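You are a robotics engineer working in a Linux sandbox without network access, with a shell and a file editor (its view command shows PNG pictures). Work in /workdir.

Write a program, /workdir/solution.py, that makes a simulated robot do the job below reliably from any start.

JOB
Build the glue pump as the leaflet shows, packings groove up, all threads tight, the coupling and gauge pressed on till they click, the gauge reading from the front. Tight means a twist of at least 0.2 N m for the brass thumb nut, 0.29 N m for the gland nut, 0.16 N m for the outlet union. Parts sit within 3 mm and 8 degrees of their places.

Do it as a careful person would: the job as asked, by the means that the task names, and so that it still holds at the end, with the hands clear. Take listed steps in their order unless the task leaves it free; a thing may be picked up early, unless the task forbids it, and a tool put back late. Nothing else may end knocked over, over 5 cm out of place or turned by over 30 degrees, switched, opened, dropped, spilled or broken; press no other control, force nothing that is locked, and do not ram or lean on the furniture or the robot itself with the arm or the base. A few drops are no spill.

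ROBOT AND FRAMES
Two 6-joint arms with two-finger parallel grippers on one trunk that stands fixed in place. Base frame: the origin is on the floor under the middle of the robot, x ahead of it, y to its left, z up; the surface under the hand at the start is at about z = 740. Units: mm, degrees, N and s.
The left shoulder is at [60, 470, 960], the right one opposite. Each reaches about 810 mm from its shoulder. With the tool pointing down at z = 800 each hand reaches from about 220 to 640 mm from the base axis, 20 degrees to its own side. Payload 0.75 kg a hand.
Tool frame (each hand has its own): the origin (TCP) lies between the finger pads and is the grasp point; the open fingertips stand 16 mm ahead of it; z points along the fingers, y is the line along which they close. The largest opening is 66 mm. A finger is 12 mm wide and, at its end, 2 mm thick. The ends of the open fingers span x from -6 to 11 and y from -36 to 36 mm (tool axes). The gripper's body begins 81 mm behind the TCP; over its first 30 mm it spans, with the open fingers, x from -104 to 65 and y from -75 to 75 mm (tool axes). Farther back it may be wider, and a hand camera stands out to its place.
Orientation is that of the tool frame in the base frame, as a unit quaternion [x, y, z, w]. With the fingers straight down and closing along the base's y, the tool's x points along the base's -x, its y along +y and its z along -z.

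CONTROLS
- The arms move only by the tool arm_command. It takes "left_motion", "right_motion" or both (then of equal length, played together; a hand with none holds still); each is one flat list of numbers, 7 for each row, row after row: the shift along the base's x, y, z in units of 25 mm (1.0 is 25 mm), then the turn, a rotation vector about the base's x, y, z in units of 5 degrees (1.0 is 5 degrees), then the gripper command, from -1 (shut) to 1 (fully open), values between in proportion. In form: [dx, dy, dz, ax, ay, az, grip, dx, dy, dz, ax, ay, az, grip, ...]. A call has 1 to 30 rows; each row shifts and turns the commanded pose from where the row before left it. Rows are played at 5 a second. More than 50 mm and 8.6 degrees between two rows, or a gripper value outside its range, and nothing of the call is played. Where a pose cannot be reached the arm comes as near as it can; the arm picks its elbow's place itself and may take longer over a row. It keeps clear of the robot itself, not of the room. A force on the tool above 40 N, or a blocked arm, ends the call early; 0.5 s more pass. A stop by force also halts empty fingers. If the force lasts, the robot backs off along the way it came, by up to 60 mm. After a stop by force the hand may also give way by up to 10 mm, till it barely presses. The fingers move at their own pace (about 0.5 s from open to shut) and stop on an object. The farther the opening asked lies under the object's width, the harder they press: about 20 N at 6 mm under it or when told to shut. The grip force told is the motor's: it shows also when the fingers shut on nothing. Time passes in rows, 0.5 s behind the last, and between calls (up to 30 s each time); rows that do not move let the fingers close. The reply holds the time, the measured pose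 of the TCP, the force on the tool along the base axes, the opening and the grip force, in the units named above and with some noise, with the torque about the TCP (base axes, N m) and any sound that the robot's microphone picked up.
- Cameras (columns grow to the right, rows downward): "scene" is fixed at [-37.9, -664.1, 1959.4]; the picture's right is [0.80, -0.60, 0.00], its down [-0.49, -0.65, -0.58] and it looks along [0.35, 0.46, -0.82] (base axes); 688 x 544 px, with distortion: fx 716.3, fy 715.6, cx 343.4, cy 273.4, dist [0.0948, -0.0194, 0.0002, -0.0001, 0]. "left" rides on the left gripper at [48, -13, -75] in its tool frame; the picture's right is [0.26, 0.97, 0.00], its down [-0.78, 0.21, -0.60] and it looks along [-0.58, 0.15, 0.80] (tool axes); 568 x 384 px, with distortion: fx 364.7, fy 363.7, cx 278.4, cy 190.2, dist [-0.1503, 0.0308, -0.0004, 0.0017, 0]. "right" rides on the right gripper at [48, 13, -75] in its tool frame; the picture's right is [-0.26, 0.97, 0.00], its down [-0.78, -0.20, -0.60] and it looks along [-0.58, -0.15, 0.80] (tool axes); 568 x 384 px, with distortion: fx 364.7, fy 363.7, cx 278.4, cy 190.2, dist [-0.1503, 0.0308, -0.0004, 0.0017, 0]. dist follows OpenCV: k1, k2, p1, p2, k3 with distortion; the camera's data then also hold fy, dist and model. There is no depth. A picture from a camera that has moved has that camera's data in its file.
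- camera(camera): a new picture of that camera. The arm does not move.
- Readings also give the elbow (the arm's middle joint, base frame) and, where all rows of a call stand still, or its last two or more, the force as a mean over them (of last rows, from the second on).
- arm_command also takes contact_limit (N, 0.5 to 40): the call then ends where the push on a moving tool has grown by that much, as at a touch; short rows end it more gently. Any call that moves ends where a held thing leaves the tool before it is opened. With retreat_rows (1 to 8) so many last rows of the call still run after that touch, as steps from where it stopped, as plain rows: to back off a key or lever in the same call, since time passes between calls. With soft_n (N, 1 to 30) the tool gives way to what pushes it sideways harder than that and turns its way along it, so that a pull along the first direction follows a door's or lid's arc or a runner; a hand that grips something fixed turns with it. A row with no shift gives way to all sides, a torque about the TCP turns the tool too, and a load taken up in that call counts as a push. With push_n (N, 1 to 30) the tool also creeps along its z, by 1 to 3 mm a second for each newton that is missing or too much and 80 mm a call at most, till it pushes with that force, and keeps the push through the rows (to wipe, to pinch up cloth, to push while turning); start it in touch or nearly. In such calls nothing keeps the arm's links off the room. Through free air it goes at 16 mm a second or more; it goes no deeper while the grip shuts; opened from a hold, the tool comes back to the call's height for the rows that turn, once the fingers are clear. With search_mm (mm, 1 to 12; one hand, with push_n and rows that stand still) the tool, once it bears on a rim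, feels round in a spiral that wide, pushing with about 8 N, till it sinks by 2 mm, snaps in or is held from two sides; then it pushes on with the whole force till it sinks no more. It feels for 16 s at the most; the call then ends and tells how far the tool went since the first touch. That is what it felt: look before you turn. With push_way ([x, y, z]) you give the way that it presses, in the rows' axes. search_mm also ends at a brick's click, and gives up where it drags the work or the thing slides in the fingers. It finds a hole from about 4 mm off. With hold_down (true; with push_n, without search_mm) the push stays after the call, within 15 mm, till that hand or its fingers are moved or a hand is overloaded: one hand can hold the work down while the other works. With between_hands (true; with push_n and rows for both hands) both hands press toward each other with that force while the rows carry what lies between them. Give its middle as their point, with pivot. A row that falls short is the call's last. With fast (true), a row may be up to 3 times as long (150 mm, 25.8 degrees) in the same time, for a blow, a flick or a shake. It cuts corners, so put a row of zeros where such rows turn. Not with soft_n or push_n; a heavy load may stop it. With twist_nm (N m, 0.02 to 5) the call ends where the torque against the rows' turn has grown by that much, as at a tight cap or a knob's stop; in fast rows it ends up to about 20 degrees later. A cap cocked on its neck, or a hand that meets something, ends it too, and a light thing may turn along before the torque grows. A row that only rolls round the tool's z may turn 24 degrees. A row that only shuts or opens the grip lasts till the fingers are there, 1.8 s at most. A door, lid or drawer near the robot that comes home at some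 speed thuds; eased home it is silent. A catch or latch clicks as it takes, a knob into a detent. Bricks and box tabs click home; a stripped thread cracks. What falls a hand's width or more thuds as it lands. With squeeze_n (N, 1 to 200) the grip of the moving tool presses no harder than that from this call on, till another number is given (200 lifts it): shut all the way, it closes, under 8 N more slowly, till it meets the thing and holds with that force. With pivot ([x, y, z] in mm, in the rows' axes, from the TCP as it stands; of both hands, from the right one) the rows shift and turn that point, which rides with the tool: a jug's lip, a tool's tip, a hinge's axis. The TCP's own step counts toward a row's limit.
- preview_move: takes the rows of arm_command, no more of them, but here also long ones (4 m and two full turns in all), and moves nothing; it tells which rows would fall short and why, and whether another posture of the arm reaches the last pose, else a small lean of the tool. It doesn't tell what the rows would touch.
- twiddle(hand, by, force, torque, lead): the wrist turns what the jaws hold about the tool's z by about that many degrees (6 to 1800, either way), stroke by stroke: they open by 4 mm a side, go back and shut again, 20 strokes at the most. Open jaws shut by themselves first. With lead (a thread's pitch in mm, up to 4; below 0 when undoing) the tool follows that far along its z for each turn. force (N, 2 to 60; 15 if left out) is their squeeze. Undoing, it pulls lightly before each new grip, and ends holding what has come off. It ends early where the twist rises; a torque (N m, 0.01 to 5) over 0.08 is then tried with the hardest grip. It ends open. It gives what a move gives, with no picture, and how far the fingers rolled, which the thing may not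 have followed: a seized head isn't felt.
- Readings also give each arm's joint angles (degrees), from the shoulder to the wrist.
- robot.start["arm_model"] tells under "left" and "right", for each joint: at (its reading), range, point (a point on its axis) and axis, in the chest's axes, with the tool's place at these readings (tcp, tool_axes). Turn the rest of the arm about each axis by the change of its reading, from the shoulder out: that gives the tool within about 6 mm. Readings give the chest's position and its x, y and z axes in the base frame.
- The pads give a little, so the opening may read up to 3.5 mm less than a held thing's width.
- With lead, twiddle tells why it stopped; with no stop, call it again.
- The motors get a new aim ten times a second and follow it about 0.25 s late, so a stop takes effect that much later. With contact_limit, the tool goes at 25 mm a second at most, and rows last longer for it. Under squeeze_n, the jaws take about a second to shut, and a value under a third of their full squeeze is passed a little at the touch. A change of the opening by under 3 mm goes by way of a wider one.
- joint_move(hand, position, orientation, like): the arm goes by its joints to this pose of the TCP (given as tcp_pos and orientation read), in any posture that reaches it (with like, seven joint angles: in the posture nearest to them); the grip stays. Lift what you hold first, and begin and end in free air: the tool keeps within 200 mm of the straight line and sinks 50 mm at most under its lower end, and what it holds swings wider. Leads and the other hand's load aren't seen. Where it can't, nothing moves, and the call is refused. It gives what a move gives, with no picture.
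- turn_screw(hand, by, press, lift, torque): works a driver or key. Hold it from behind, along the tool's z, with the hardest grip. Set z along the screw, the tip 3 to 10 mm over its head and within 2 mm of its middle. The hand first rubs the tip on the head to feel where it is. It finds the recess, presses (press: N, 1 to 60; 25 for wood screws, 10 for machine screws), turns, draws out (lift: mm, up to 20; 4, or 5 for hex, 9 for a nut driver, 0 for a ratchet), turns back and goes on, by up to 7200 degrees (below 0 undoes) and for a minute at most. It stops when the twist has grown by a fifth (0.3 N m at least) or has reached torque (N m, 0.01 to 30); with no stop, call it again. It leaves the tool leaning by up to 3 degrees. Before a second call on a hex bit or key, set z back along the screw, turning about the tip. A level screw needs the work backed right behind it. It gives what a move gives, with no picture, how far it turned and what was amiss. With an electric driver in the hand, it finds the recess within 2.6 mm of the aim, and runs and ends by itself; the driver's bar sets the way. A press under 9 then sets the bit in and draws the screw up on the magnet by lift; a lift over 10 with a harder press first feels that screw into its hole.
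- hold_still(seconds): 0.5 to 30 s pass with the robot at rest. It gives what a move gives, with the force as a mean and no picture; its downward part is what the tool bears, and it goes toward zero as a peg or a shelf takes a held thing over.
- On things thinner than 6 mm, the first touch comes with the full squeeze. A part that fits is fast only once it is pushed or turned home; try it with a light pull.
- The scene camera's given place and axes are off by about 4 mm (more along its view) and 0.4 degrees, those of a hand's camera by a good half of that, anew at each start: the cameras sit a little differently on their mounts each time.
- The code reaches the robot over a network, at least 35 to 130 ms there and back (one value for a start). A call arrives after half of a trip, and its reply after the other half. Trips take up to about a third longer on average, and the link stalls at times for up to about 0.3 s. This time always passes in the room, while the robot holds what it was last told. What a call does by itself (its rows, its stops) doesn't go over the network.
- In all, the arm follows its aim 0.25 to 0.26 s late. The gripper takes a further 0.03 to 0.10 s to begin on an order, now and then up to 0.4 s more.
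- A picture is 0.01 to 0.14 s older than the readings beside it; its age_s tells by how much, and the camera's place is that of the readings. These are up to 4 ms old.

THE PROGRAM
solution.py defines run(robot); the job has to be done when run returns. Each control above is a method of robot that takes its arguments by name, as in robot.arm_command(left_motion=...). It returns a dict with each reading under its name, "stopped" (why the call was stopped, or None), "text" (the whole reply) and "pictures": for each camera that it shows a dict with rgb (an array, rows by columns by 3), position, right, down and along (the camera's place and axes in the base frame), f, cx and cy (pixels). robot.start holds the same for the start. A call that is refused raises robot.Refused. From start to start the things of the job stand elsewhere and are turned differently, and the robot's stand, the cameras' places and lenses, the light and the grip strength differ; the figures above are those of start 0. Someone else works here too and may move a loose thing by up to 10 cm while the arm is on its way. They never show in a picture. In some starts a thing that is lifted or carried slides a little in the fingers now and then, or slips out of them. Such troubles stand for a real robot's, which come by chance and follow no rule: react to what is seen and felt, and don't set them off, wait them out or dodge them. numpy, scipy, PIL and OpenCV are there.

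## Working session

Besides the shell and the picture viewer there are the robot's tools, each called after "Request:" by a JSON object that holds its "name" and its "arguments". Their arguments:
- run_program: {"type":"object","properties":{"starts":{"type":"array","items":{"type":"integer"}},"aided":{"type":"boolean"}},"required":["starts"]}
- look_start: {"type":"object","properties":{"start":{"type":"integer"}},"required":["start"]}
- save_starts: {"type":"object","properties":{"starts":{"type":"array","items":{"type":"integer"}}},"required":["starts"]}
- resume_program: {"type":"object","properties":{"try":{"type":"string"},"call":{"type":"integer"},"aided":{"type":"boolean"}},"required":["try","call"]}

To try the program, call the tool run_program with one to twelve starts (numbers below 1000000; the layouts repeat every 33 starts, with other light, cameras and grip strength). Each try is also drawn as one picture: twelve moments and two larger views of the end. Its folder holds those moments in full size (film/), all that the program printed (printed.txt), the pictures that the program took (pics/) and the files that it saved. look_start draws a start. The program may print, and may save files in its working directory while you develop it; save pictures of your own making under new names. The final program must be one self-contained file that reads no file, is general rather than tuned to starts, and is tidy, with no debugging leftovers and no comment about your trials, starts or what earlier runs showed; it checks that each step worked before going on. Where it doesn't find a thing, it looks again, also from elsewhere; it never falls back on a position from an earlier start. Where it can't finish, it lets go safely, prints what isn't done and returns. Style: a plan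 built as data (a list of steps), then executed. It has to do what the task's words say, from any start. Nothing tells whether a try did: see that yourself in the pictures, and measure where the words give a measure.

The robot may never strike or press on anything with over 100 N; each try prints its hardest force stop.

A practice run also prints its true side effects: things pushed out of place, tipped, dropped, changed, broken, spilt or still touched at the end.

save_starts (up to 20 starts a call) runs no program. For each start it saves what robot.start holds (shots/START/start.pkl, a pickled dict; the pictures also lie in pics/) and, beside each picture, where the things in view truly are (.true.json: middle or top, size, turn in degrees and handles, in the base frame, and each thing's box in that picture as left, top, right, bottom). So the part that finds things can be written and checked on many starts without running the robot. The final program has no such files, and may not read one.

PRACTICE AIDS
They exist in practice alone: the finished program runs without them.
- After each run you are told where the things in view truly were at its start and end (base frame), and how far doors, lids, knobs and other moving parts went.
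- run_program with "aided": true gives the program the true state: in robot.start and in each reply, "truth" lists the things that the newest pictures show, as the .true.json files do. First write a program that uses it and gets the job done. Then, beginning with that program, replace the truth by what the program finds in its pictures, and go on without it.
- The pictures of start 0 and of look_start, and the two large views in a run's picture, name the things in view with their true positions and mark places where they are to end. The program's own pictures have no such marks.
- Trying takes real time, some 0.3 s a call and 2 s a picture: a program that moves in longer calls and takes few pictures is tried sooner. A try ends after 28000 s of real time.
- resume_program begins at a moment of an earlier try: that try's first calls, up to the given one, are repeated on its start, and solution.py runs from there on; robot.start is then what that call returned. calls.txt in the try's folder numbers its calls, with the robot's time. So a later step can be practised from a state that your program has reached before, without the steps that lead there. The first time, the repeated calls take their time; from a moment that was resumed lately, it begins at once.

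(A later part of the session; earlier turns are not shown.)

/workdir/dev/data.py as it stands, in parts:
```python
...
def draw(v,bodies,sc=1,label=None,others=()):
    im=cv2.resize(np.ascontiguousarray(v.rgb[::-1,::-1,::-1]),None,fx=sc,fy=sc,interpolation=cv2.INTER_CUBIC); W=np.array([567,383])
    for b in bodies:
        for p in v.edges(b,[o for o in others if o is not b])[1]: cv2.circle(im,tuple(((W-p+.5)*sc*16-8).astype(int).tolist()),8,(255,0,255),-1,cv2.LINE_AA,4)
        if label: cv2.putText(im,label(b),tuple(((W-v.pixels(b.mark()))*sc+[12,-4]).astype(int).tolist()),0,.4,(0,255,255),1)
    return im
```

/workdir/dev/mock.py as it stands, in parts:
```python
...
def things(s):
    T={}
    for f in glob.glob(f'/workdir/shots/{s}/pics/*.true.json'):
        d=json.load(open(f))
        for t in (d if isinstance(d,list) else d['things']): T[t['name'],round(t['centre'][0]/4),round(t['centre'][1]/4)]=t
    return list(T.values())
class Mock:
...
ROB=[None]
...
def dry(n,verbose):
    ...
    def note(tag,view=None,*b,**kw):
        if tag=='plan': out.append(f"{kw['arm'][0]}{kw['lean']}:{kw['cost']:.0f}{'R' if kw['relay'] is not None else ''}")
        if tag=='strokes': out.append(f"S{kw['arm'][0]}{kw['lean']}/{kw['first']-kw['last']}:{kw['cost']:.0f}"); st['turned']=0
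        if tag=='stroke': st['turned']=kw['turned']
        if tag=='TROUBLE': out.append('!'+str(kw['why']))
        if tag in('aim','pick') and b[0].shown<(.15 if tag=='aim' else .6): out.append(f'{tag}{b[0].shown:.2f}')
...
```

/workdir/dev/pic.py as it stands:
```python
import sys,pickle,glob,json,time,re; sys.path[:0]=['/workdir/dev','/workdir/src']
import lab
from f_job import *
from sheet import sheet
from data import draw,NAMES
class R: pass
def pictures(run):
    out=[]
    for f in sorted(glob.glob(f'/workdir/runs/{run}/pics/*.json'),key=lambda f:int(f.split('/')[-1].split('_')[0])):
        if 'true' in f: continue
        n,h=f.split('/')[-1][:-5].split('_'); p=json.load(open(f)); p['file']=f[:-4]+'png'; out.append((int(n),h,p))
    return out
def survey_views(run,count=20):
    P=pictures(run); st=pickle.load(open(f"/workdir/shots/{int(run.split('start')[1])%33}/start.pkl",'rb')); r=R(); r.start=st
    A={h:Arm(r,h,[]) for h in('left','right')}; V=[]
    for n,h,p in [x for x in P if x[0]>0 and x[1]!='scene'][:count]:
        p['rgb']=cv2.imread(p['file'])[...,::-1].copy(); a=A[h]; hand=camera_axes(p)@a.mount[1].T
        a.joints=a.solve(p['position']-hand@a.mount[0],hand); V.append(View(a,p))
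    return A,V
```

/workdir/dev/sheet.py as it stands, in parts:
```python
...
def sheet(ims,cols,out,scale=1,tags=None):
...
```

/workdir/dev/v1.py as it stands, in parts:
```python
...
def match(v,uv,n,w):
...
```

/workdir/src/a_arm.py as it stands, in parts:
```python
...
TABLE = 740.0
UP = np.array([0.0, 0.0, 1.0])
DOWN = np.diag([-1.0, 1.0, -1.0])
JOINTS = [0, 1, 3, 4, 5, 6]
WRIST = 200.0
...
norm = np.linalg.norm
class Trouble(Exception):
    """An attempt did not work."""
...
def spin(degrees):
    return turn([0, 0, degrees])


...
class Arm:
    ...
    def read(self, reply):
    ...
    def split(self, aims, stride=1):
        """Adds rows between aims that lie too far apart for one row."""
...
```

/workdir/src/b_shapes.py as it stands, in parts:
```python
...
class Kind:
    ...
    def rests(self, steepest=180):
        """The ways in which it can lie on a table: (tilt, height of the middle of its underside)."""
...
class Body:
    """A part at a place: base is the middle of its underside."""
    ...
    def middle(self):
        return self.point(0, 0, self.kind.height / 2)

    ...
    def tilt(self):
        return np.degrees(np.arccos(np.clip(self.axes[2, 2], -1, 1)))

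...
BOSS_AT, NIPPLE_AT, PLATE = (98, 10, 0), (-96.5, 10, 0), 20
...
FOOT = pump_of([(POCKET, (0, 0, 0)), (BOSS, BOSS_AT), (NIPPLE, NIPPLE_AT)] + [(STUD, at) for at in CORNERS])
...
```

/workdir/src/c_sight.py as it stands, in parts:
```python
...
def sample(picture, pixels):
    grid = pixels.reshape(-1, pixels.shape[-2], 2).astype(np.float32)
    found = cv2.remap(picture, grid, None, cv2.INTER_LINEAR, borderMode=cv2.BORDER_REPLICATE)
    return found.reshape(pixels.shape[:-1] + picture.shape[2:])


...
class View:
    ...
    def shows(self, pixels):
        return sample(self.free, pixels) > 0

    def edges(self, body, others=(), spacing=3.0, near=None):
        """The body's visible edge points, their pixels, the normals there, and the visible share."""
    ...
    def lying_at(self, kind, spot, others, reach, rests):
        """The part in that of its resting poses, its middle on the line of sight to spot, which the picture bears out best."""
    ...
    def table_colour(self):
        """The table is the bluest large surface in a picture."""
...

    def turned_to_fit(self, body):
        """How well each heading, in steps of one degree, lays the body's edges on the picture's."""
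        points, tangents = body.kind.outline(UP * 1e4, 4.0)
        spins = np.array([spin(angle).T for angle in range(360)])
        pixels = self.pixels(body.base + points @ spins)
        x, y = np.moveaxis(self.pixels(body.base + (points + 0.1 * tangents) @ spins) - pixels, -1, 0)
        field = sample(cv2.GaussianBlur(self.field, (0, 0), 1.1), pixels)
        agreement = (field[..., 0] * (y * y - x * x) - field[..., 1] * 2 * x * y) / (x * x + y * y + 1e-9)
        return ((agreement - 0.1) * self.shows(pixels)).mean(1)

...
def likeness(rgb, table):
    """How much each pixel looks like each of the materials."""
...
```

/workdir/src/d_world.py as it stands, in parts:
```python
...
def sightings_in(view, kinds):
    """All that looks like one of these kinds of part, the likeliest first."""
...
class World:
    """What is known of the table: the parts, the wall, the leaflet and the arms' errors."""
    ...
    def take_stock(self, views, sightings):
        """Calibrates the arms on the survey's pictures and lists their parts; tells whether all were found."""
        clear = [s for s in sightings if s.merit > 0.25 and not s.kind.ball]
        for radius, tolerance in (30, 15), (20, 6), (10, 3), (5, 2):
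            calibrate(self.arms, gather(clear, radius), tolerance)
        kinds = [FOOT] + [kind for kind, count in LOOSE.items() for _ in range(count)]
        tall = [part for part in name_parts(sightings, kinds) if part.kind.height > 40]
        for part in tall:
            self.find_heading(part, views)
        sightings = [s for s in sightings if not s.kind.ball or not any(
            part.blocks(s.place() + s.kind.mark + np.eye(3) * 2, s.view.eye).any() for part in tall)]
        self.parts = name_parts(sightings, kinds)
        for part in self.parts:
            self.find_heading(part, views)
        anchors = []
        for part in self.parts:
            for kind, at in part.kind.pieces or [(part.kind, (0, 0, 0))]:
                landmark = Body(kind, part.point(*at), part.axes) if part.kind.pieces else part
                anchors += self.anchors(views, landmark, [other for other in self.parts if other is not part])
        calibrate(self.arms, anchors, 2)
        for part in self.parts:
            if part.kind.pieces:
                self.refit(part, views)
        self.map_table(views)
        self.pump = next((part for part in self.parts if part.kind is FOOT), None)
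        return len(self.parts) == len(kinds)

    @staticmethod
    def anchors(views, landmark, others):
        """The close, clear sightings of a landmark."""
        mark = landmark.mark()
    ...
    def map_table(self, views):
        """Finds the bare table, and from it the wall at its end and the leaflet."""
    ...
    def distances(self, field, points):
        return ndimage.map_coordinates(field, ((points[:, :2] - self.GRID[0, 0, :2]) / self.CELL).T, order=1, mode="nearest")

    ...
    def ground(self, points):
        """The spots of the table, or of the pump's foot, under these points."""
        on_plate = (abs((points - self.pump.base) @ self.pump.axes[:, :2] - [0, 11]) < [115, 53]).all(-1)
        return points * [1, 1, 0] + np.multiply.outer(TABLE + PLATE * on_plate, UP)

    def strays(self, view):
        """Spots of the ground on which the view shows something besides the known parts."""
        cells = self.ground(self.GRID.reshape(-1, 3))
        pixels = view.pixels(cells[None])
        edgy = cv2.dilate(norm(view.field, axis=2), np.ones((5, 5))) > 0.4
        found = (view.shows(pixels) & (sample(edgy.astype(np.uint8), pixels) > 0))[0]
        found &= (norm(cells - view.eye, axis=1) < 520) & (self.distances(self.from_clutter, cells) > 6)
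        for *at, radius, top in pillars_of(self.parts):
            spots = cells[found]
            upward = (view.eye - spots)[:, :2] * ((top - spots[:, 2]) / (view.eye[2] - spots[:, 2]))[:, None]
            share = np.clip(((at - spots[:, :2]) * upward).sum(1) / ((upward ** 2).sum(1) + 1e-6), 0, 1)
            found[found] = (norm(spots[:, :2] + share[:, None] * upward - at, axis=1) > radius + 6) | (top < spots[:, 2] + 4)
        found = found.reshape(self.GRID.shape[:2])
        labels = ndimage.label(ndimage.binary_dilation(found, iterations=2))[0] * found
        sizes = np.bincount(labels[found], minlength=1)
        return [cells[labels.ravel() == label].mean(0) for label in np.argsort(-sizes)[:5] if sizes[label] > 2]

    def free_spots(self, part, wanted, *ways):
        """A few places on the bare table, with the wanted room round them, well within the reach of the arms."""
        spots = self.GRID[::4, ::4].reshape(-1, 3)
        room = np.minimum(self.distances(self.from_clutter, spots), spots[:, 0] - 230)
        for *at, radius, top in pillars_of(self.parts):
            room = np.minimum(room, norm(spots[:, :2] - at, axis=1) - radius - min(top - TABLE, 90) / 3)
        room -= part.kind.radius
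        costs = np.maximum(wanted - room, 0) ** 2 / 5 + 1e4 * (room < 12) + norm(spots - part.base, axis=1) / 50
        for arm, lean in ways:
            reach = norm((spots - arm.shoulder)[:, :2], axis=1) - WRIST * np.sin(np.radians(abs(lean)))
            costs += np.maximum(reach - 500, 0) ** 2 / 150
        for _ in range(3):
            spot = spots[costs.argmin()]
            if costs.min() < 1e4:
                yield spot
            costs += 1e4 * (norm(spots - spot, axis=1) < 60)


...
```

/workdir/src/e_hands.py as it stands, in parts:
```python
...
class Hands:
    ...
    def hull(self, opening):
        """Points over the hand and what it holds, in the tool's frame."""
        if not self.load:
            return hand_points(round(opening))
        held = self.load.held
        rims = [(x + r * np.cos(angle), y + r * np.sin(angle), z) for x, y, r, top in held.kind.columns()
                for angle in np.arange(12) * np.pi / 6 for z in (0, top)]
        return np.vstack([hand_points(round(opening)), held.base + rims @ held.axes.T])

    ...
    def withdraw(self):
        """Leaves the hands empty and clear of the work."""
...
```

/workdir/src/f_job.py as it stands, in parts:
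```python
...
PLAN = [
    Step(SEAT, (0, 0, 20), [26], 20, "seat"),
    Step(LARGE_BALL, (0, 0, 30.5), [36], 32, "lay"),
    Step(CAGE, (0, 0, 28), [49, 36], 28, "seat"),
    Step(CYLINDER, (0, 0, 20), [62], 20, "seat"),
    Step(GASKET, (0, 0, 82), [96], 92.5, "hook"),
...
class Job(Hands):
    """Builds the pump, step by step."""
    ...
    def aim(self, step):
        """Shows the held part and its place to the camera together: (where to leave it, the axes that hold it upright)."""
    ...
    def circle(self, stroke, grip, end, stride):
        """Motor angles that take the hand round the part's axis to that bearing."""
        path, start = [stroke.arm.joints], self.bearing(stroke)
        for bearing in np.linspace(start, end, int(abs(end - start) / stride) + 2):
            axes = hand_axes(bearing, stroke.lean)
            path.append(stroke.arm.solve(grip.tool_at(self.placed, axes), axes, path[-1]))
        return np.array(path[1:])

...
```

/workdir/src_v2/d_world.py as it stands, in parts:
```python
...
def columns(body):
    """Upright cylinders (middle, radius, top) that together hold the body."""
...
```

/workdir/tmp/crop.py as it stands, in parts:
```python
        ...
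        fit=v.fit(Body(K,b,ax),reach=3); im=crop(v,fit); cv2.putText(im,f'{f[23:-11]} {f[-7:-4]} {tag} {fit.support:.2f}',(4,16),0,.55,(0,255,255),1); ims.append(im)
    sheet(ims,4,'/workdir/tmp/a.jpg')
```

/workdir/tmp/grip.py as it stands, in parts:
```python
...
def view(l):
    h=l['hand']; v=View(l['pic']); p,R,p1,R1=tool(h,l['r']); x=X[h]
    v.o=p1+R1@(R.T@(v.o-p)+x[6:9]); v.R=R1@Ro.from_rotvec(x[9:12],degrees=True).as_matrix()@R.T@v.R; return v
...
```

```bash
cd /workdir; cat > dev/build.py <<'EOF'
"""joins src/*.py into one self-contained file"""
import re,glob,sys,ast
HEAD='''"""Builds the glue pump: surveys the table with the hand cameras, then works through PLAN, checking each step."""
import copy
import re
from collections import namedtuple
from functools import lru_cache, partial
from itertools import product

import cv2
import numpy as np
from scipy import fft, ndimage, special
from scipy.optimize import linear_sum_assignment
from scipy.spatial import ConvexHull
from scipy.spatial.transform import Rotation
'''
out=[]
for f in sorted(glob.glob('/workdir/src/[a-z]_*.py')):
    lines=[l for l in open(f).read().split('\n') if not re.match(r'(import|from) ',l) and not l.strip().startswith('note(')]
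    out.append('\n'.join(lines).strip('\n'))
text=HEAD+'\n'+'\n\n\n'.join(out)+'\n'
assert 'lab_' not in text and 'note(' not in text and 'truth' not in text
ast.parse(text); open(sys.argv[1] if len(sys.argv)>1 else '/workdir/tmp/built.py','w').write(text); print(text.count('\n'),'lines')
EOF
python3 dev/build.py; python3 -m pyflakes tmp/built.py 2>&1 | head; cd tmp/m; (OMP_NUM_THREADS=1 timeout 560 python3 /workdir/dev/mock.py 10 16 27 0 > a.txt 2>&1 &) ; OMP_NUM_THREADS=1 timeout 560 python3 /workdir/dev/mock.py 28 31 5 14 > b.txt 2>&1; sleep 5; cat a.txt b.txt
```

```text
1889 lines
python3.13: No module named pyflakes
10 t=1672 calls=918 pics=72 cpu=89 | seat l0:41R r22:73 | ball l0:42R r22:41 | cage l0:0R r22:37 | cyli r22:26 | gask l0:0R r22:22 | pist l0:1R r29:32 | cast l43:79 aim0.07 | nut r15:3R l29:37 Sl36/72:85 | nut r-12:9 Sr15/120:40 | nut r29:38 Sr29/60:112{hit:2} | ring r29:35 | pack r29:36 | pack r29:36 | pack r29:35 | nut l0:0R r29:35 Sr29/84:74 | coup r29:36 Sr29/84:78 | ball l0:0R r50:633 FAIL no hand can move the small ball to its place | unio l-12:4R r50:577 FAIL no hand can move the outlet union to its place | gaug r-12:15 Sr0/60:82
16 t=1769 calls=1005 pics=79 cpu=99 | seat l0:1R r15:85 | ball l0:0R r22:59 | cage l0:0R r29:36{hit:2} | cyli l15:2R r22:26 | gask l0:0R r22:21 | pist l29:7R r22:33 | cast l43:106 aim0.08 | nut r15:10 Sr15/96:48 | nut r22:20 Sr22/84:62 | nut l36:54 Sl36/60:110 | ring r22:34 | pack r22:34 | pack r22:34 | pack r22:34 | nut r29:35 Sr29/84:71 | coup l-12:5R r29:34 Sr29/84:76 | ball l22:19 | unio r0:0R l22:17 Sl22/84:64 | gaug r8:5 Sr22/108:44
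27 t=1401 calls=753 pics=76 cpu=75 | seat l0:33 | ball l-12:42{hit:5} | cage l50:174R l-12:10 | cyli l22:19 | gask l0:1 | pist l0:0 | cast l0:0 | nut l8:5 Sl0/180:19 | nut l15:15 Sl0/180:19 | nut r22:23 Sl0/180:27 | ring r36:60 | pack r-12:5R l8:5 | pack r0:1R l8:5 | pack r0:1R l8:5 | nut r36:58 Sl0/180:27 | coup l0:1 Sl0/180:19 | ball l-12:97 | unio r-12:12 Sr29/72:74{hit:7} | gaug r0:0R l8:54 Sl-12/84:43
0 t=1742 calls=1003 pics=73 cpu=118 | seat l15:88 | ball l22:74 | cage l15:31 | cyli l22:18 aim0.11 | gask l-12:16 | pist l22:26 | cast l29:36 | nut r29:41 Sl0/180:36 | nut r-12:21 Sr0/180:29 | nut r22:43 Sr29/36:131{hit:6} | ring r29:37 | pack r22:27 | pack r22:27 | pack r22:25 | nut r-12:1R l22:24 Sl22/84:63 | coup l-12:47 Sl29/84:67 | ball l29:46 | unio r0:0R l29:44 Sl36/36:184{hit:0} | gaug l-12:10 Sr-12/84:54
28 t=1719 calls=1003 pics=74 cpu=86 | seat l22:63 | ball l22:32 | cage l22:31 | cyli l22:19 | gask l-12:20 | pist l22:31 | cast l29:38 | nut l43:301 Sl43/36:162{hit:1} | nut r0:2R l8:4 Sl0/180:31 | nut r-12:12 Sr15/120:45 | ring r29:69 | pack r29:40 | pack r29:39 | pack r29:39 | nut l22:29 Sl29/96:65 | coup r22:49 Sl29/96:77 | ball l0:0R r15:8 | unio l0:0R r-12:14 Sr22/48:85{hit:5} | gaug l-12:11 Sl0/60:56
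31 t=1653 calls=940 pics=76 cpu=94 | seat l-12:8R l22:69 | ball l22:38 | cage l29:35 | cyli l22:24 aim0.14 | gask l22:24 | pist l29:35 | cast l22:37 | nut l29:71 Sl36/60:193{hit:5} | nut r36:38R l15:8 Sl15/120:38 | nut r15:15 Sr22/96:49 | ring r29:43 | pack r29:43 | pack r29:44 | pack r29:44 | nut r29:44 Sl29/96:79 | coup l-12:22R l29:37 Sl29/72:75 | ball l0:0R r15:8 | unio r-12:11 Sr29/60:83{hit:4} | gaug r0:2R l-12:12 Sl0/60:71
5 t=1849 calls=1047 pics=75 cpu=105 | seat l36:140{hit:2} | ball l43:316{limit:26,hit:6} | cage l36:85{hit:4} | cyli l36:75 aim0.00 | gask l36:62 | pist l36:70 aim0.00 | cast l43:92 aim0.12 | nut r43:131R l43:207 Sl50/60:309{hit:11} | nut r0:0R l22:26 Sl29/84:70 | nut r29:37 Sr36/84:84 | ring l36:69 | pack r43:82 | pack r43:83 | pack r43:82 | nut r43:81 Sl43/60:125 | coup r-12:2R l36:70 Sl43/60:119 | ball r29:44 | unio l0:2R r29:47 Sr36/48:143{hit:4} | gaug l22:38 Sl36/36:134
14 t=1923 calls=1215 pics=72 cpu=120 | seat l36:135 | ball l36:139{hit:3} | cage l36:83{hit:1} | cyli l36:67 aim0.06 | gask l36:62 | pist l36:71 aim0.00 | cast l43:124 aim0.12 | nut l43:180 Sl50/24:307{hit:7} | nut l22:29 Sl29/84:69 | nut r22:30 Sr29/84:71 | ring r36:67 | pack r36:67 | pack r36:68 | pack r36:68 | nut l36:70 Sl43/60:119 | coup l36:69 Sl43/60:120 | ball r29:39 | unio r29:42 Sr22/48:142{hit:4} | gaug l-12:13R l22:30 Sl29/36:123
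```

```bash
cd /workdir; cat solution.py; python3 - <<'EOF'
import sys; sys.path[:0]=['dev','src']
import mock; from mock import *
for n in range(33):
    t=[t for t in things(n) if t['name']=='pump foot'][0]
    ax=spin(t['yaw']); b=np.r_[t['centre'][:2],TABLE]-ax@[0,11,0]
    boss=b+ax@BOSS_AT; nip=b+ax@NIPPLE_AT
    d=lambda p:min(norm(p[:2]-[60,470]),norm(p[:2]-[60,-470]))
    print(n,b[:2].round(),round(t['yaw']),'centre',round(d(b)),'boss',round(d(boss)),'nip',round(d(nip)), 'studs',[round(d(b+ax@c)) for c in CORNERS])
EOF
```

```text
import sys; sys.path[:0]=['/workdir/dev','/workdir/src']
import lab, f_job
def run(robot): f_job.run(lab.begin(robot))
0 [432.0   2.0] 23 centre 598 boss 622 nip 524 studs [542, 543, 633]
1 [434.0  97.0] -94 centre 528 boss 601 nip 479 studs [573, 474, 542]
2 [422.0 139.0] -126 centre 490 boss 520 nip 499 studs [548, 458, 470]
3 [433.0  56.0] -73 centre 558 boss 599 nip 477 studs [585, 500, 592]
4 [423.0 169.0] -91 centre 471 boss 545 nip 427 studs [518, 418, 484]
5 [553.0  11.0] -87 centre 673 boss 637 nip 615 studs [715, 617, 634]
6 [455.0  77.0] 158 centre 557 boss 473 nip 651 studs [582, 594, 500]
7 [403.0  87.0] -95 centre 514 boss 573 nip 462 studs [558, 459, 530]
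8 [468.0 187.0] 154 centre 496 boss 402 nip 593 studs [509, 543, 443]
9 [429.0 137.0] 176 centre 497 boss 431 nip 581 studs [535, 521, 440]
10 [504.0 -41.0] -1 centre 617 boss 696 nip 561 studs [635, 561, 635]
11 [473.0  87.0] -75 centre 563 boss 646 nip 491 studs [596, 505, 593]
12 [408.0 135.0] -91 centre 483 boss 561 nip 432 studs [527, 428, 499]
13 [409.0 115.0] -102 centre 498 boss 565 nip 461 studs [547, 447, 505]
14 [541.0   0.0] -85 centre 673 boss 624 nip 610 studs [712, 616, 619]
15 [434.0  51.0] -99 centre 562 boss 561 nip 515 studs [608, 508, 574]
16 [499.0 -41.0] 88 centre 614 boss 598 nip 540 studs [575, 600, 659]
17 [461.0 129.0] -90 centre 526 boss 601 nip 478 studs [572, 472, 540]
18 [433.0  96.0] 90 centre 528 boss 456 nip 593 studs [489, 584, 516]
19 [386.0 100.0] -91 centre 493 boss 575 nip 435 studs [534, 437, 514]
20 [440.0  81.0] -158 centre 544 boss 524 nip 596 studs [598, 539, 499]
21 [440.0 131.0] -178 centre 509 boss 451 nip 589 studs [551, 528, 453]
22 [424.0 109.0] -97 centre 512 boss 585 nip 469 studs [559, 459, 523]
23 [361.0  22.0] -86 centre 540 boss 507 nip 464 studs [571, 482, 519]
24 [501.0 100.0] -87 centre 575 boss 653 nip 523 studs [619, 520, 591]
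25 [464.0 164.0] 68 centre 507 boss 481 nip 531 studs [451, 550, 525]
26 [463.0 107.0] -74 centre 543 boss 633 nip 470 studs [576, 485, 572]
27 [362.0 111.0] -91 centre 469 boss 552 nip 409 studs [509, 412, 491]
28 [457.0  15.0] -86 centre 604 boss 567 nip 537 studs [640, 546, 571]
29 [418.0  66.0] 20 centre 540 boss 574 nip 503 studs [486, 551, 586]
30 [451.0  65.0] 18 centre 564 boss 605 nip 519 studs [512, 571, 612]
31 [471.0  14.0] -90 centre 614 boss 571 nip 554 studs [654, 557, 578]
32 [433.0 151.0] -100 centre 491 boss 555 nip 459 studs [542, 441, 495]
```

```bash
cd /workdir; cat > tmp/inj.py <<'EOF'
import sys; sys.path[:0]=['/workdir/dev','/workdir/src']
import mock; from mock import *
import f_job
f_job.PLAN[:]=f_job.PLAN[:3]; 
count=[0]; aim=Job.aim
def bad(self,step):
    count[0]+=1
    if count[0] in (1,2,3): raise Trouble('inject')
    if count[0]==5:
        Arm.is_empty=lambda s:s.grip==0 and count[0]==5 and not self.lost_at is not None or (s.grip==0 and count[0]==5 and self.load is not None)
        raise Trouble('slip')
    return aim(self,step)
Job.aim=bad
sf=Job.search_for
def search(self,kind,spot,unrest):
    Arm.is_empty=lambda s:False; count[0]+=1
    try: return sf(self,kind,spot,unrest)
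    except Impasse as e:
        print(e); p=Body(kind,[330,300,TABLE]); self.world.parts.append(p); return p
Job.search_for=search
dry(3,0)
j=mock.ROB[0].job; j.withdraw()
EOF
cd tmp/m; OMP_NUM_THREADS=1 timeout 550 python3 ../inj.py 2>&1 | tail -20; cd ../..; OMP_NUM_THREADS=1 timeout 300 python3 - <<'EOF'
import sys,time,resource; sys.path[:0]=['dev']
from pic import *
t=time.time(); A,V=survey_views('029_start2'); W=World(list(A.values())); S=[x for v in V for x in sightings_in(v,[*LOOSE,FOOT])]; t1=time.time(); print(W.take_stock(V,S),t1-t,time.time()-t1,resource.getrusage(0).ru_maxrss/1e3)
EOF
```

```text
    ~~~~~~~~~~~^^^^^^^^^^^^
  File "/workdir/src/f_job.py", line 86, in put_on
    parts, self.lost_at = [self.search_for(step.kind, self.lost_at if lost else goal.base, FALLEN * lost)], None
                           ~~~~~~~~~~~~~~~^^^^^^^^^^^^^^^^^^^^^^^^^^^^^^^^^^^^^^^^^^^^^^^^^^^^^^^^^^^^^^^
  File "/workdir/tmp/m/../inj.py", line 17, in search
    try: return sf(self,kind,spot,unrest)
                ~~^^^^^^^^^^^^^^^^^^^^^^^
  File "/workdir/src/e_hands.py", line 312, in search_for
    for stray in self.world.strays(view)]
                 ~~~~~~~~~~~~~~~~~^^^^^^
  File "/workdir/src/d_world.py", line 216, in strays
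    found = (view.shows(pixels) & (sample(edgy.astype(np.uint8), pixels) > 0))[0]
             ~~~~~~~~~~^^^^^^^^
  File "/workdir/src/c_sight.py", line 81, in shows
    return sample(self.free, pixels) > 0
           ~~~~~~^^^^^^^^^^^^^^^^^^^
  File "/workdir/src/c_sight.py", line 14, in sample
    found = cv2.remap(picture, grid, None, cv2.INTER_LINEAR, borderMode=cv2.BORDER_REPLICATE)
cv2.error: OpenCV(4.12.0) /io/opencv/modules/imgproc/src/imgwarp.cpp:1713: error: (-215:Assertion failed) dst.cols < SHRT_MAX && dst.rows < SHRT_MAX && src.cols < SHRT_MAX && src.rows < SHRT_MAX in function 'remap'

True 16.850374698638916 2.1942648887634277 235.524
```

```bash
cd /workdir; python3 - <<'EOF'
def sub(f,a,b,n=1):
    s=open(f).read(); assert s.count(a)>=1,(f,a); open(f,'w').write(s.replace(a,b))
D='src/d_world.py'
sub(D,"""        cells = self.ground(self.GRID.reshape(-1, 3))
        pixels = view.pixels(cells[None])
        edgy = cv2.dilate(norm(view.field, axis=2), np.ones((5, 5))) > 0.4
        found = (view.shows(pixels) & (sample(edgy.astype(np.uint8), pixels) > 0))[0]
        found &= (norm(cells - view.eye, axis=1) < 520) & (self.distances(self.from_clutter, cells) > 6)
""","""        cells = self.ground(self.GRID)
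        pixels = view.pixels(cells)
        found = view.shows(pixels) & (sample(cv2.dilate(norm(view.field, axis=2), np.ones((5, 5))), pixels) > 0.4)
        found &= (norm(cells - view.eye, axis=2) < 520) & (self.from_clutter > 6)
""")
sub(D,"        found = found.reshape(self.GRID.shape[:2])\n","")
sub(D,"cells[labels.ravel() == label]","cells[labels == label]")
EOF
cat > tmp/t9.py <<'EOF'
import sys,time; sys.path[:0]=['/workdir/dev']
from pic import *
run=sys.argv[1]
A,V=survey_views(run); W=World(list(A.values())); S=[x for v in V for x in sightings_in(v,[*LOOSE,FOOT])]; W.take_stock(V,S)
print('false strays per view',[len(W.strays(v)) for v in V])
ims=[]
for v in V[:12]:
    im=draw(v,[]); 
    for s in W.strays(v): cv2.circle(im,tuple((np.array([567,383])-v.pixels(s)).astype(int).tolist()),9,(0,0,255),2)
    ims.append(im)
sheet(ims,3,'/workdir/tmp/a.jpg')
allp=list(W.parts)
for p in allp:
    if p.kind is FOOT: continue
    W.parts=[q for q in allp if q is not p]
    vs=[v for v in V if v.shows(v.pixels(p.middle()[None]))[0] and v.edges(p,W.parts)[3]>.9]; vs.sort(key=lambda v:norm(v.eye-p.base)); out=[]; t=time.time()
    for v in vs[:2]:
        st=W.strays(v); f=[v.lying_at(p.kind,s,W.parts,8+p.kind.height/4,p.kind.rests()) for s in st]
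        f=[b for b in f if b.support>.3 and b.shown>.6]
        out.append(f"d{norm(v.eye-p.base):.0f} n{len(st)} "+' '.join(f"[{norm(b.middle()-p.middle()):.0f}mm t{b.tilt():.0f} s{b.support:.2f} e{b.evidence:.0f}]" for b in f))
    print(p.kind.name,' | '.join(out),f'{time.time()-t:.0f}s',flush=True)
EOF
OMP_NUM_THREADS=1 timeout 550 python3 tmp/t9.py 029_start2
```

```text
false strays per view [5, 5, 5, 5, 5, 5, 5, 5, 5, 5, 5, 5, 5, 5, 5, 4, 5, 4, 5, 5]
gasket d377 n5 [0mm t0 s0.84 e83] | d377 n5 [0mm t0 s0.86 e86] 0s
thumb nut d351 n5 [0mm t0 s0.66 e22] [152mm t92 s0.67 e20] [213mm t92 s0.45 e10] [284mm t0 s0.50 e9] | d362 n5 [201mm t92 s0.30 e0] [0mm t0 s0.59 e16] [313mm t92 s0.49 e7] [252mm t92 s0.32 e1] [217mm t92 s0.50 e12] 2s
valve seat d337 n5 [0mm t0 s0.76 e44] [111mm t90 s0.36 e5] [154mm t90 s0.41 e5] | d434 n5 [0mm t0 s0.68 e28] [149mm t90 s0.31 e1] [174mm t90 s0.43 e5] [115mm t90 s0.42 e6] 2s
gland nut d424 n5 [0mm t0 s0.70 e33] [231mm t89 s0.36 e7] [161mm t90 s0.34 e3] | d634 n5 [380mm t90 s0.36 e6] [200mm t90 s0.32 e1] [331mm t90 s0.36 e5] 2s
support ring d373 n5 [167mm t90 s0.40 e5] [108mm t90 s0.35 e3] [0mm t0 s0.65 e26] [312mm t180 s0.32 e1] | d426 n5 [85mm t90 s0.51 e10] [0mm t0 s0.73 e28] [139mm t180 s0.35 e1] [190mm t90 s0.64 e19] [197mm t90 s0.36 e3] 2s
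cylinder d370 n5 [0mm t0 s0.74 e92] [208mm t1 s0.30 e1] | d425 n5 [1mm t0 s0.74 e82] [389mm t88 s0.42 e22] [260mm t88 s0.33 e6] 3s
blue packing d372 n5 [0mm t180 s0.63 e19] [113mm t91 s0.56 e21] [335mm t90 s0.73 e37] [216mm t180 s0.67 e16] | d398 n5 [297mm t90 s0.55 e20] [0mm t0 s0.69 e35] [217mm t90 s0.35 e4] [177mm t0 s0.58 e19] [215mm t180 s0.80 e25] 2s
thumb nut d442 n5 [0mm t0 s0.55 e11] | d507 n5 [0mm t0 s0.56 e12] [303mm t92 s0.63 e24] [333mm t92 s0.47 e13] [114mm t0 s0.64 e15] 2s
coupling d368 n5 [0mm t0 s0.58 e19] [155mm t90 s0.51 e11] [271mm t90 s0.42 e8] [208mm t0 s0.35 e2] | d374 n5 [0mm t0 s0.61 e20] [310mm t90 s0.34 e2] 2s
top casting d381 n5 [0mm t0 s0.50 e73] | d407 n4 [1mm t1 s0.50 e63] 2s
ball cage d410 n5 [0mm t0 s0.71 e40] | d422 n5 [0mm t0 s0.74 e39] 2s
outlet union d354 n5 [0mm t0 s0.59 e23] [315mm t90 s0.39 e5] [258mm t0 s0.31 e1] | d397 n5 [371mm t90 s0.38 e3] [113mm t90 s0.53 e18] 2s
thumb nut d432 n5 [0mm t0 s0.64 e16] [114mm t0 s0.58 e12] [222mm t92 s0.63 e24] [225mm t92 s0.47 e13] | d489 n5 [381mm t92 s0.30 e0] [0mm t0 s0.60 e13] [137mm t92 s0.32 e1] [384mm t92 s0.33 e2] [478mm t92 s0.50 e12] 2s
white packing d379 n5 [0mm t0 s0.51 e21] [232mm t91 s0.75 e43] [206mm t90 s0.47 e6] | d422 n5 [1mm t180 s0.60 e15] [243mm t91 s0.56 e21] [342mm t90 s0.73 e37] [114mm t180 s0.67 e16] 2s
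gauge d376 n5 [8mm t54 s0.41 e12] [246mm t89 s0.37 e9] | d465 n5 [0mm t0 s0.54 e23] 5s
piston d357 n5 [0mm t0 s0.73 e52] [376mm t99 s0.37 e6] [258mm t99 s0.35 e4] | d389 n5 [1mm t0 s0.61 e34] [95mm t99 s0.43 e9] 2s
blue packing d358 n5 [0mm t0 s0.45 e16] [159mm t91 s0.75 e43] [224mm t90 s0.47 e6] | d416 n5 [0mm t0 s0.50 e18] [275mm t91 s0.56 e21] [258mm t90 s0.73 e37] [195mm t180 s0.67 e16] 2s
small ball d384 n5 [0mm t0 s0.57 e8] [218mm t0 s0.32 e1] | d385 n5 [292mm t0 s0.52 e6] 0s
large ball d406 n5 [96mm t0 s0.36 e2] [1mm t0 s0.66 e11] | d493 n5 [1mm t0 s0.62 e10] [440mm t0 s0.32 e1] [201mm t0 s0.58 e6] [379mm t0 s0.34 e1] 0s
```

View /workdir/tmp/a.jpg

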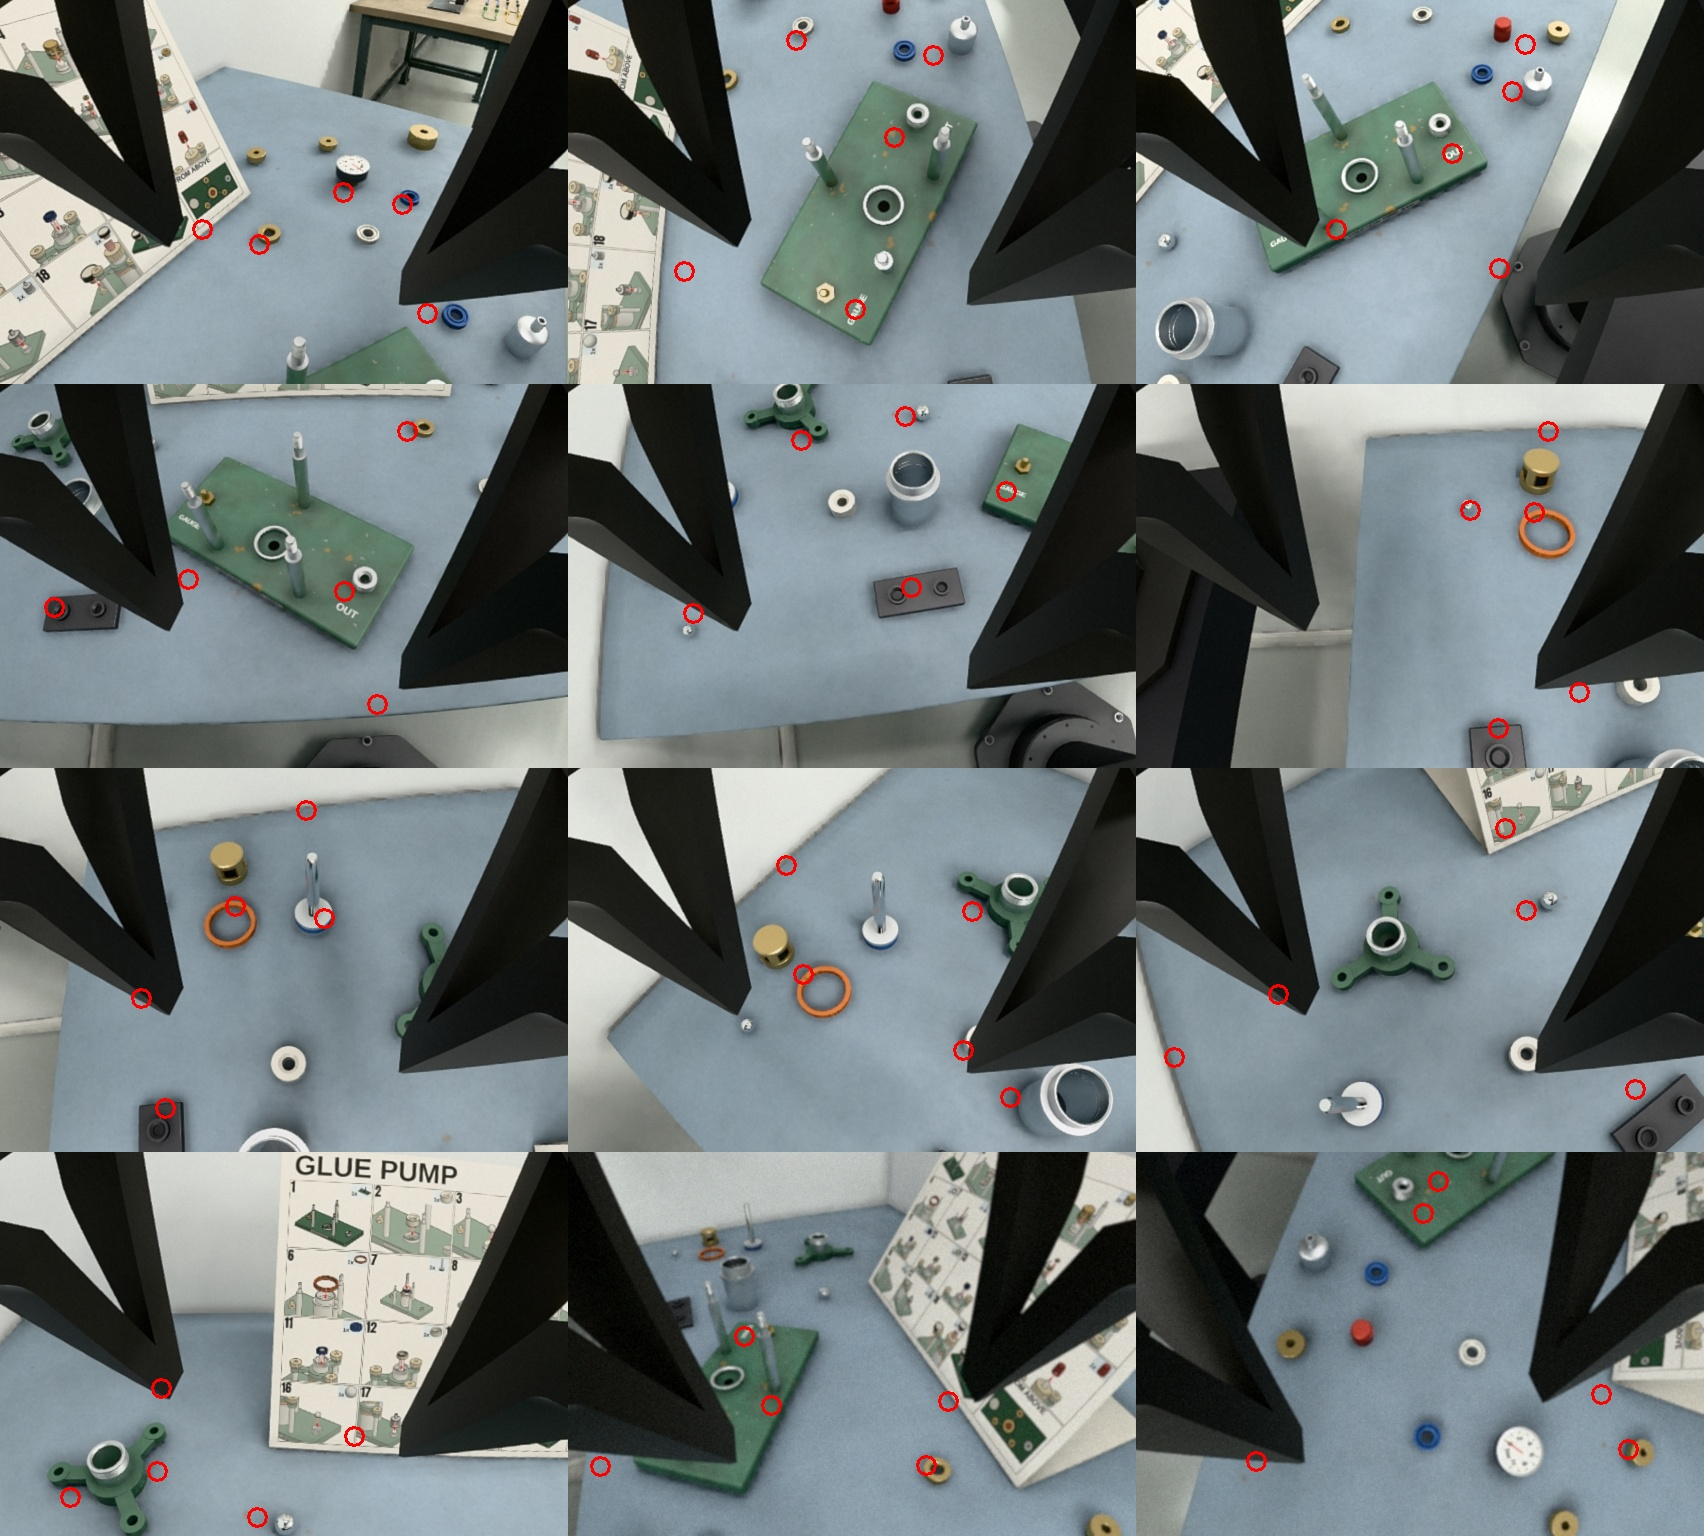

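```bash
cd /workdir; python3 - <<'EOF'
def sub(f,a,b,n=1):
    s=open(f).read(); assert s.count(a)>=1,(f,a); open(f,'w').write(s.replace(a,b))
D='src/d_world.py'
s=open(D).read()
a=s.index("    def strays(self, view):"); b=s.index("    def free_spots")
s=s[:a]+'''    def ground_in(self, view):
        """The cells of the ground that the view shows clear of the known parts, and those of them that show an edge."""
        clear, cells = view.free.copy(), self.ground(self.GRID)
        for part in self.parts:
            for x, y, radius, top in part.columns():
                if part is not self.pump or top > TABLE + PLATE + 1:
                    rims = [[x, y, z] + (radius + 3) * CIRCLE for z in (self.ground(np.array([x, y, 0]))[2], top + 2)]
                    cv2.fillConvexPoly(clear, cv2.convexHull(view.pixels(np.vstack(rims)).astype(np.int32)), 0)
        pixels = view.pixels(cells)
        shown = (sample(cv2.erode(clear, np.ones((9, 9))), pixels) > 0) & (norm(cells - view.eye, axis=2) < 520)
        return np.array([shown, shown & (sample(cv2.dilate(norm(view.field, axis=2), np.ones((5, 5))), pixels) > 0.4)])

    def strays(self, view):
        """Spots of the ground on which the view shows something new."""
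        found = self.ground_in(view)[1] & ~self.marked & (self.from_clutter > 6)
        labels = ndimage.label(ndimage.binary_dilation(found, iterations=2))[0] * found
        sizes = np.bincount(labels[found], minlength=1)
        return [self.ground(self.GRID[labels == label].mean(0)) for label in np.argsort(-sizes)[:5] if sizes[label] > 3]

'''+s[b:]
open(D,'w').write(s)
sub(D,"""        self.map_table(views)
        self.pump = next((part for part in self.parts if part.kind is FOOT), None)
        return len(self.parts) == len(kinds)
""","""        self.map_table(views)
        self.pump = next((part for part in self.parts if part.kind is FOOT), None)
        if self.pump:
            shown, edgy = sum(self.ground_in(view).astype(int) for view in views)
            self.marked = ndimage.binary_dilation(edgy > 0.35 * shown)
        return len(self.parts) == len(kinds)
""")
sub('src/a_arm.py',"JOINTS = [","CIRCLE = np.array([(np.cos(angle), np.sin(angle), 0) for angle in np.arange(12) * np.pi / 6])\nJOINTS = [")
sub('src/e_hands.py',"""        rims = [(x + r * np.cos(angle), y + r * np.sin(angle), z) for x, y, r, top in held.kind.columns()
                for angle in np.arange(12) * np.pi / 6 for z in (0, top)]
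""","""        rims = np.vstack([[x, y, z] + radius * CIRCLE for x, y, radius, top in held.kind.columns() for z in (0, top)])
""")
sub('src/c_sight.py',"""    def turned_to_fit(self, body):""","""    def has_colour(self, body):
        \"\"\"Whether a small part shows its colour; the larger ones are known well enough by their edges.\"\"\"
        kind = body.kind
        if kind.ball or kind.height > 25:
            return True
        points = np.array([(r0 + r1) / 2 * CIRCLE + (z0 + z1) / 2 * UP for _, _, r0, z0, r1, z1 in kind.cones])
        pixels = self.pixels(body.base + points @ body.axes.T)
        self.share = likeness(sample(self.picture, pixels), self.table_colour())[kind.colour][self.shows(pixels)].mean()
        return self.share > 0.4

    def turned_to_fit(self, body):""")
sub('tmp/t9.py',"s{b.support:.2f} e{b.evidence:.0f}]","s{b.support:.2f} e{b.evidence:.0f} c{(setattr(v,'share',1),v.has_colour(b),v.share)[2]:.2f}]")
sub('tmp/t9.py',"sheet(ims,3,'/workdir/tmp/a.jpg')","""m=np.dstack([W.bare*200,W.marked*255,(W.from_clutter<0)*255]).astype(np.uint8)[::-1,::-1]; ims[8]=cv2.resize(m,(568,284),interpolation=0)
sheet(ims[:9],3,'/workdir/tmp/a.jpg')""")
EOF
(OMP_NUM_THREADS=1 timeout 550 python3 tmp/t9.py 029_start13 > tmp/o1.txt &) ; sleep 8; OMP_NUM_THREADS=1 timeout 550 python3 tmp/t9.py 029_start2; sleep 3; cat tmp/o1.txt
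```

```text
false strays per view [2, 0, 3, 0, 0, 0, 0, 0, 0, 0, 4, 3, 0, 1, 1, 4, 3, 1, 1, 0]
gasket d377 n1 [0mm t0 s0.85 e84 c0.93] | d377 n1 [0mm t0 s0.86 e86 c0.91] 0s
thumb nut d351 n2 [0mm t0 s0.66 e22 c1.00] [223mm t92 s0.45 e10 c0.21] | d362 n1 [0mm t0 s0.60 e17 c0.77] 1s
valve seat d337 n1 [0mm t0 s0.75 e43 c1.00] | d434 n1 [0mm t0 s0.68 e28 c0.97] 0s
gland nut d424 n2 [0mm t0 s0.70 e33 c0.95] [240mm t89 s0.34 e5 c0.00] | d634 n2 [304mm t90 s0.36 e6 c0.02] 1s
support ring d373 n5 [0mm t0 s0.65 e26 c0.97] [296mm t90 s0.37 e3 c0.00] [162mm t90 s0.31 e0 c0.00] | d426 n3 [0mm t0 s0.73 e28 c0.97] [105mm t90 s0.43 e6 c0.05] 2s
cylinder d370 n1 [0mm t0 s0.74 e92 c1.00] | d425 n4 [1mm t0 s0.74 e82 c1.00] [448mm t88 s0.41 e16 c1.00] 1s
blue packing d372 n2 [0mm t180 s0.63 e19 c0.83] [335mm t90 s0.73 e37 c0.00] | d398 n3 [0mm t0 s0.69 e35 c0.78] [308mm t90 s0.41 e8 c0.00] 1s
thumb nut d442 n4 [0mm t0 s0.57 e12 c1.00] [316mm t92 s0.31 e1 c0.00] [429mm t92 s0.44 e9 c0.00] | d507 n2 [0mm t0 s0.55 e11 c0.94] 1s
coupling d368 n2 [0mm t0 s0.57 e18 c0.91] [273mm t90 s0.40 e7 c0.00] | d374 n4 [0mm t0 s0.61 e20 c0.91] [184mm t90 s0.35 e3 c0.00] 1s
top casting d381 n1 [0mm t0 s0.50 e73 c1.00] | d407 n1 [1mm t1 s0.51 e64 c1.00] 0s
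ball cage d410 n1 [0mm t0 s0.71 e40 c1.00] | d422 n1 [0mm t0 s0.74 e38 c1.00] 0s
outlet union d354 n2 [0mm t0 s0.58 e23 c1.00] [320mm t90 s0.41 e6 c1.00] | d397 n1 [29mm t90 s0.56 e24 c1.00] 1s
thumb nut d432 n2 [0mm t0 s0.64 e16 c1.00] | d489 n1 [0mm t0 s0.60 e13 c0.99] 1s
white packing d379 n4 [0mm t0 s0.51 e21 c1.00] [229mm t91 s0.74 e42 c0.00] [166mm t90 s0.31 e1 c0.00] [244mm t90 s0.52 e16 c0.00] | d422 n2 [1mm t180 s0.59 e15 c0.98] [342mm t90 s0.73 e37 c0.37] 1s
gauge d376 n4 [0mm t0 s0.49 e22 c1.00] [238mm t89 s0.37 e8 c1.00] | d465 n2 [0mm t0 s0.54 e23 c1.00] 3s
piston d357 n1 [0mm t0 s0.73 e52 c1.00] | d389 n1 [1mm t0 s0.61 e34 c1.00] 1s
blue packing d358 n4 [0mm t0 s0.45 e15 c0.82] [156mm t91 s0.74 e42 c0.00] [255mm t90 s0.31 e1 c0.00] [301mm t90 s0.52 e16 c0.00] | d416 n2 [0mm t0 s0.50 e18 c0.90] [258mm t90 s0.73 e37 c0.00] 1s
small ball d384 n1 [1mm t0 s0.56 e8 c1.00] | d385 n1 [1mm t0 s0.62 e10 c1.00] 0s
large ball d406 n1 [1mm t0 s0.66 e11 c1.00] | d493 n4 [1mm t0 s0.62 e10 c1.00] [513mm t0 s0.39 e3 c1.00] 0s
false strays per view [3, 3, 2, 3, 1, 1, 1, 1, 1, 0, 3, 2, 3, 2, 2, 1, 2, 1, 4, 1]
gland nut d362 n3 [0mm t0 s0.79 e46 c1.00] [100mm t90 s0.46 e13 c0.00] | d396 n3 [0mm t0 s0.87 e51 c0.91] [219mm t90 s0.98 e49 c0.00] 1s
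valve seat d353 n2 [0mm t0 s0.91 e55 c1.00] [93mm t90 s0.55 e13 c0.00] | d356 n2 [0mm t0 s0.79 e44 c1.00] [99mm t91 s0.59 e15 c0.00] 1s
thumb nut d352 n3 [0mm t0 s0.81 e31 c1.00] | d374 n4 [0mm t0 s0.80 e28 c0.96] 1s
thumb nut d381 n3 [0mm t0 s0.78 e25 c1.00] | d391 n3 [0mm t0 s0.82 e27 c1.00] 1s
gasket d336 n2 [0mm t0 s0.84 e95 c0.97] | d396 n2 [0mm t0 s0.81 e75 c0.93] 0s
white packing d384 n4 [0mm t0 s0.77 e46 c1.00] [264mm t91 s0.46 e13 c0.00] [179mm t90 s0.86 e36 c0.00] [93mm t91 s0.88 e43 c0.00] | d396 n3 [0mm t0 s0.67 e35 c1.00] [63mm t90 s0.44 e11 c0.00] 1s
thumb nut d434 n2 [0mm t0 s0.79 e22 c0.99] | d450 n3 [0mm t0 s0.75 e20 c0.98] [158mm t92 s0.55 e9 c0.00] 1s
outlet union d352 n4 [0mm t0 s0.75 e35 c1.00] [225mm t90 s0.52 e11 c1.00] | d367 n3 [0mm t0 s0.61 e25 c1.00] 1s
support ring d451 n3 [0mm t0 s0.75 e27 c0.96] [187mm t90 s0.46 e7 c0.00] | d454 n4 [1mm t0 s0.75 e27 c0.95] [378mm t90 s0.47 e8 c0.00] [79mm t90 s0.84 e18 c0.00] [112mm t90 s0.80 e20 c0.00] 1s
blue packing d369 n2 [20mm t90 s0.38 e8 c0.13] [126mm t90 s0.65 e24 c0.00] | d371 n3 [0mm t0 s0.67 e38 c0.95] [135mm t91 s0.43 e11 c0.00] [231mm t90 s0.99 e45 c0.00] 1s
ball cage d386 n2 [0mm t0 s0.69 e41 c1.00] [156mm t89 s0.44 e10 c1.00] | d398 n2 [0mm t0 s0.73 e44 c1.00] 1s
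blue packing d358 n4 [0mm t0 s0.63 e35 c0.92] [168mm t91 s0.46 e13 c0.00] [237mm t90 s0.86 e36 c0.00] [126mm t91 s0.88 e43 c0.00] | d366 n2 [32mm t90 s0.81 e33 c0.00] [186mm t90 s0.65 e24 c0.00] 1s
top casting d393 n1 [1mm t0 s0.42 e41 c1.00] | d394 n2 [0mm t0 s0.46 e54 c1.00] 1s
coupling d386 n3 [0mm t0 s0.62 e20 c0.96] | d399 n3 [0mm t0 s0.54 e15 c0.96] [281mm t90 s0.63 e17 c0.00] 1s
gauge d354 n2 [0mm t0 s0.59 e29 c1.00] 1s
piston d408 n3 [0mm t0 s0.71 e43 c1.00] [230mm t99 s0.36 e6 c1.00] | d424 n1 [0mm t0 s0.79 e50 c1.00] 1s
large ball d321 n2 [0mm t0 s0.59 e9 c1.00] | d353 n2 [1mm t0 s0.57 e8 c1.00] 0s
cylinder  0s
small ball d304 n2 [1mm t0 s0.51 e6 c1.00] | d375 n2 [1mm t0 s0.56 e8 c1.00] 0s
```

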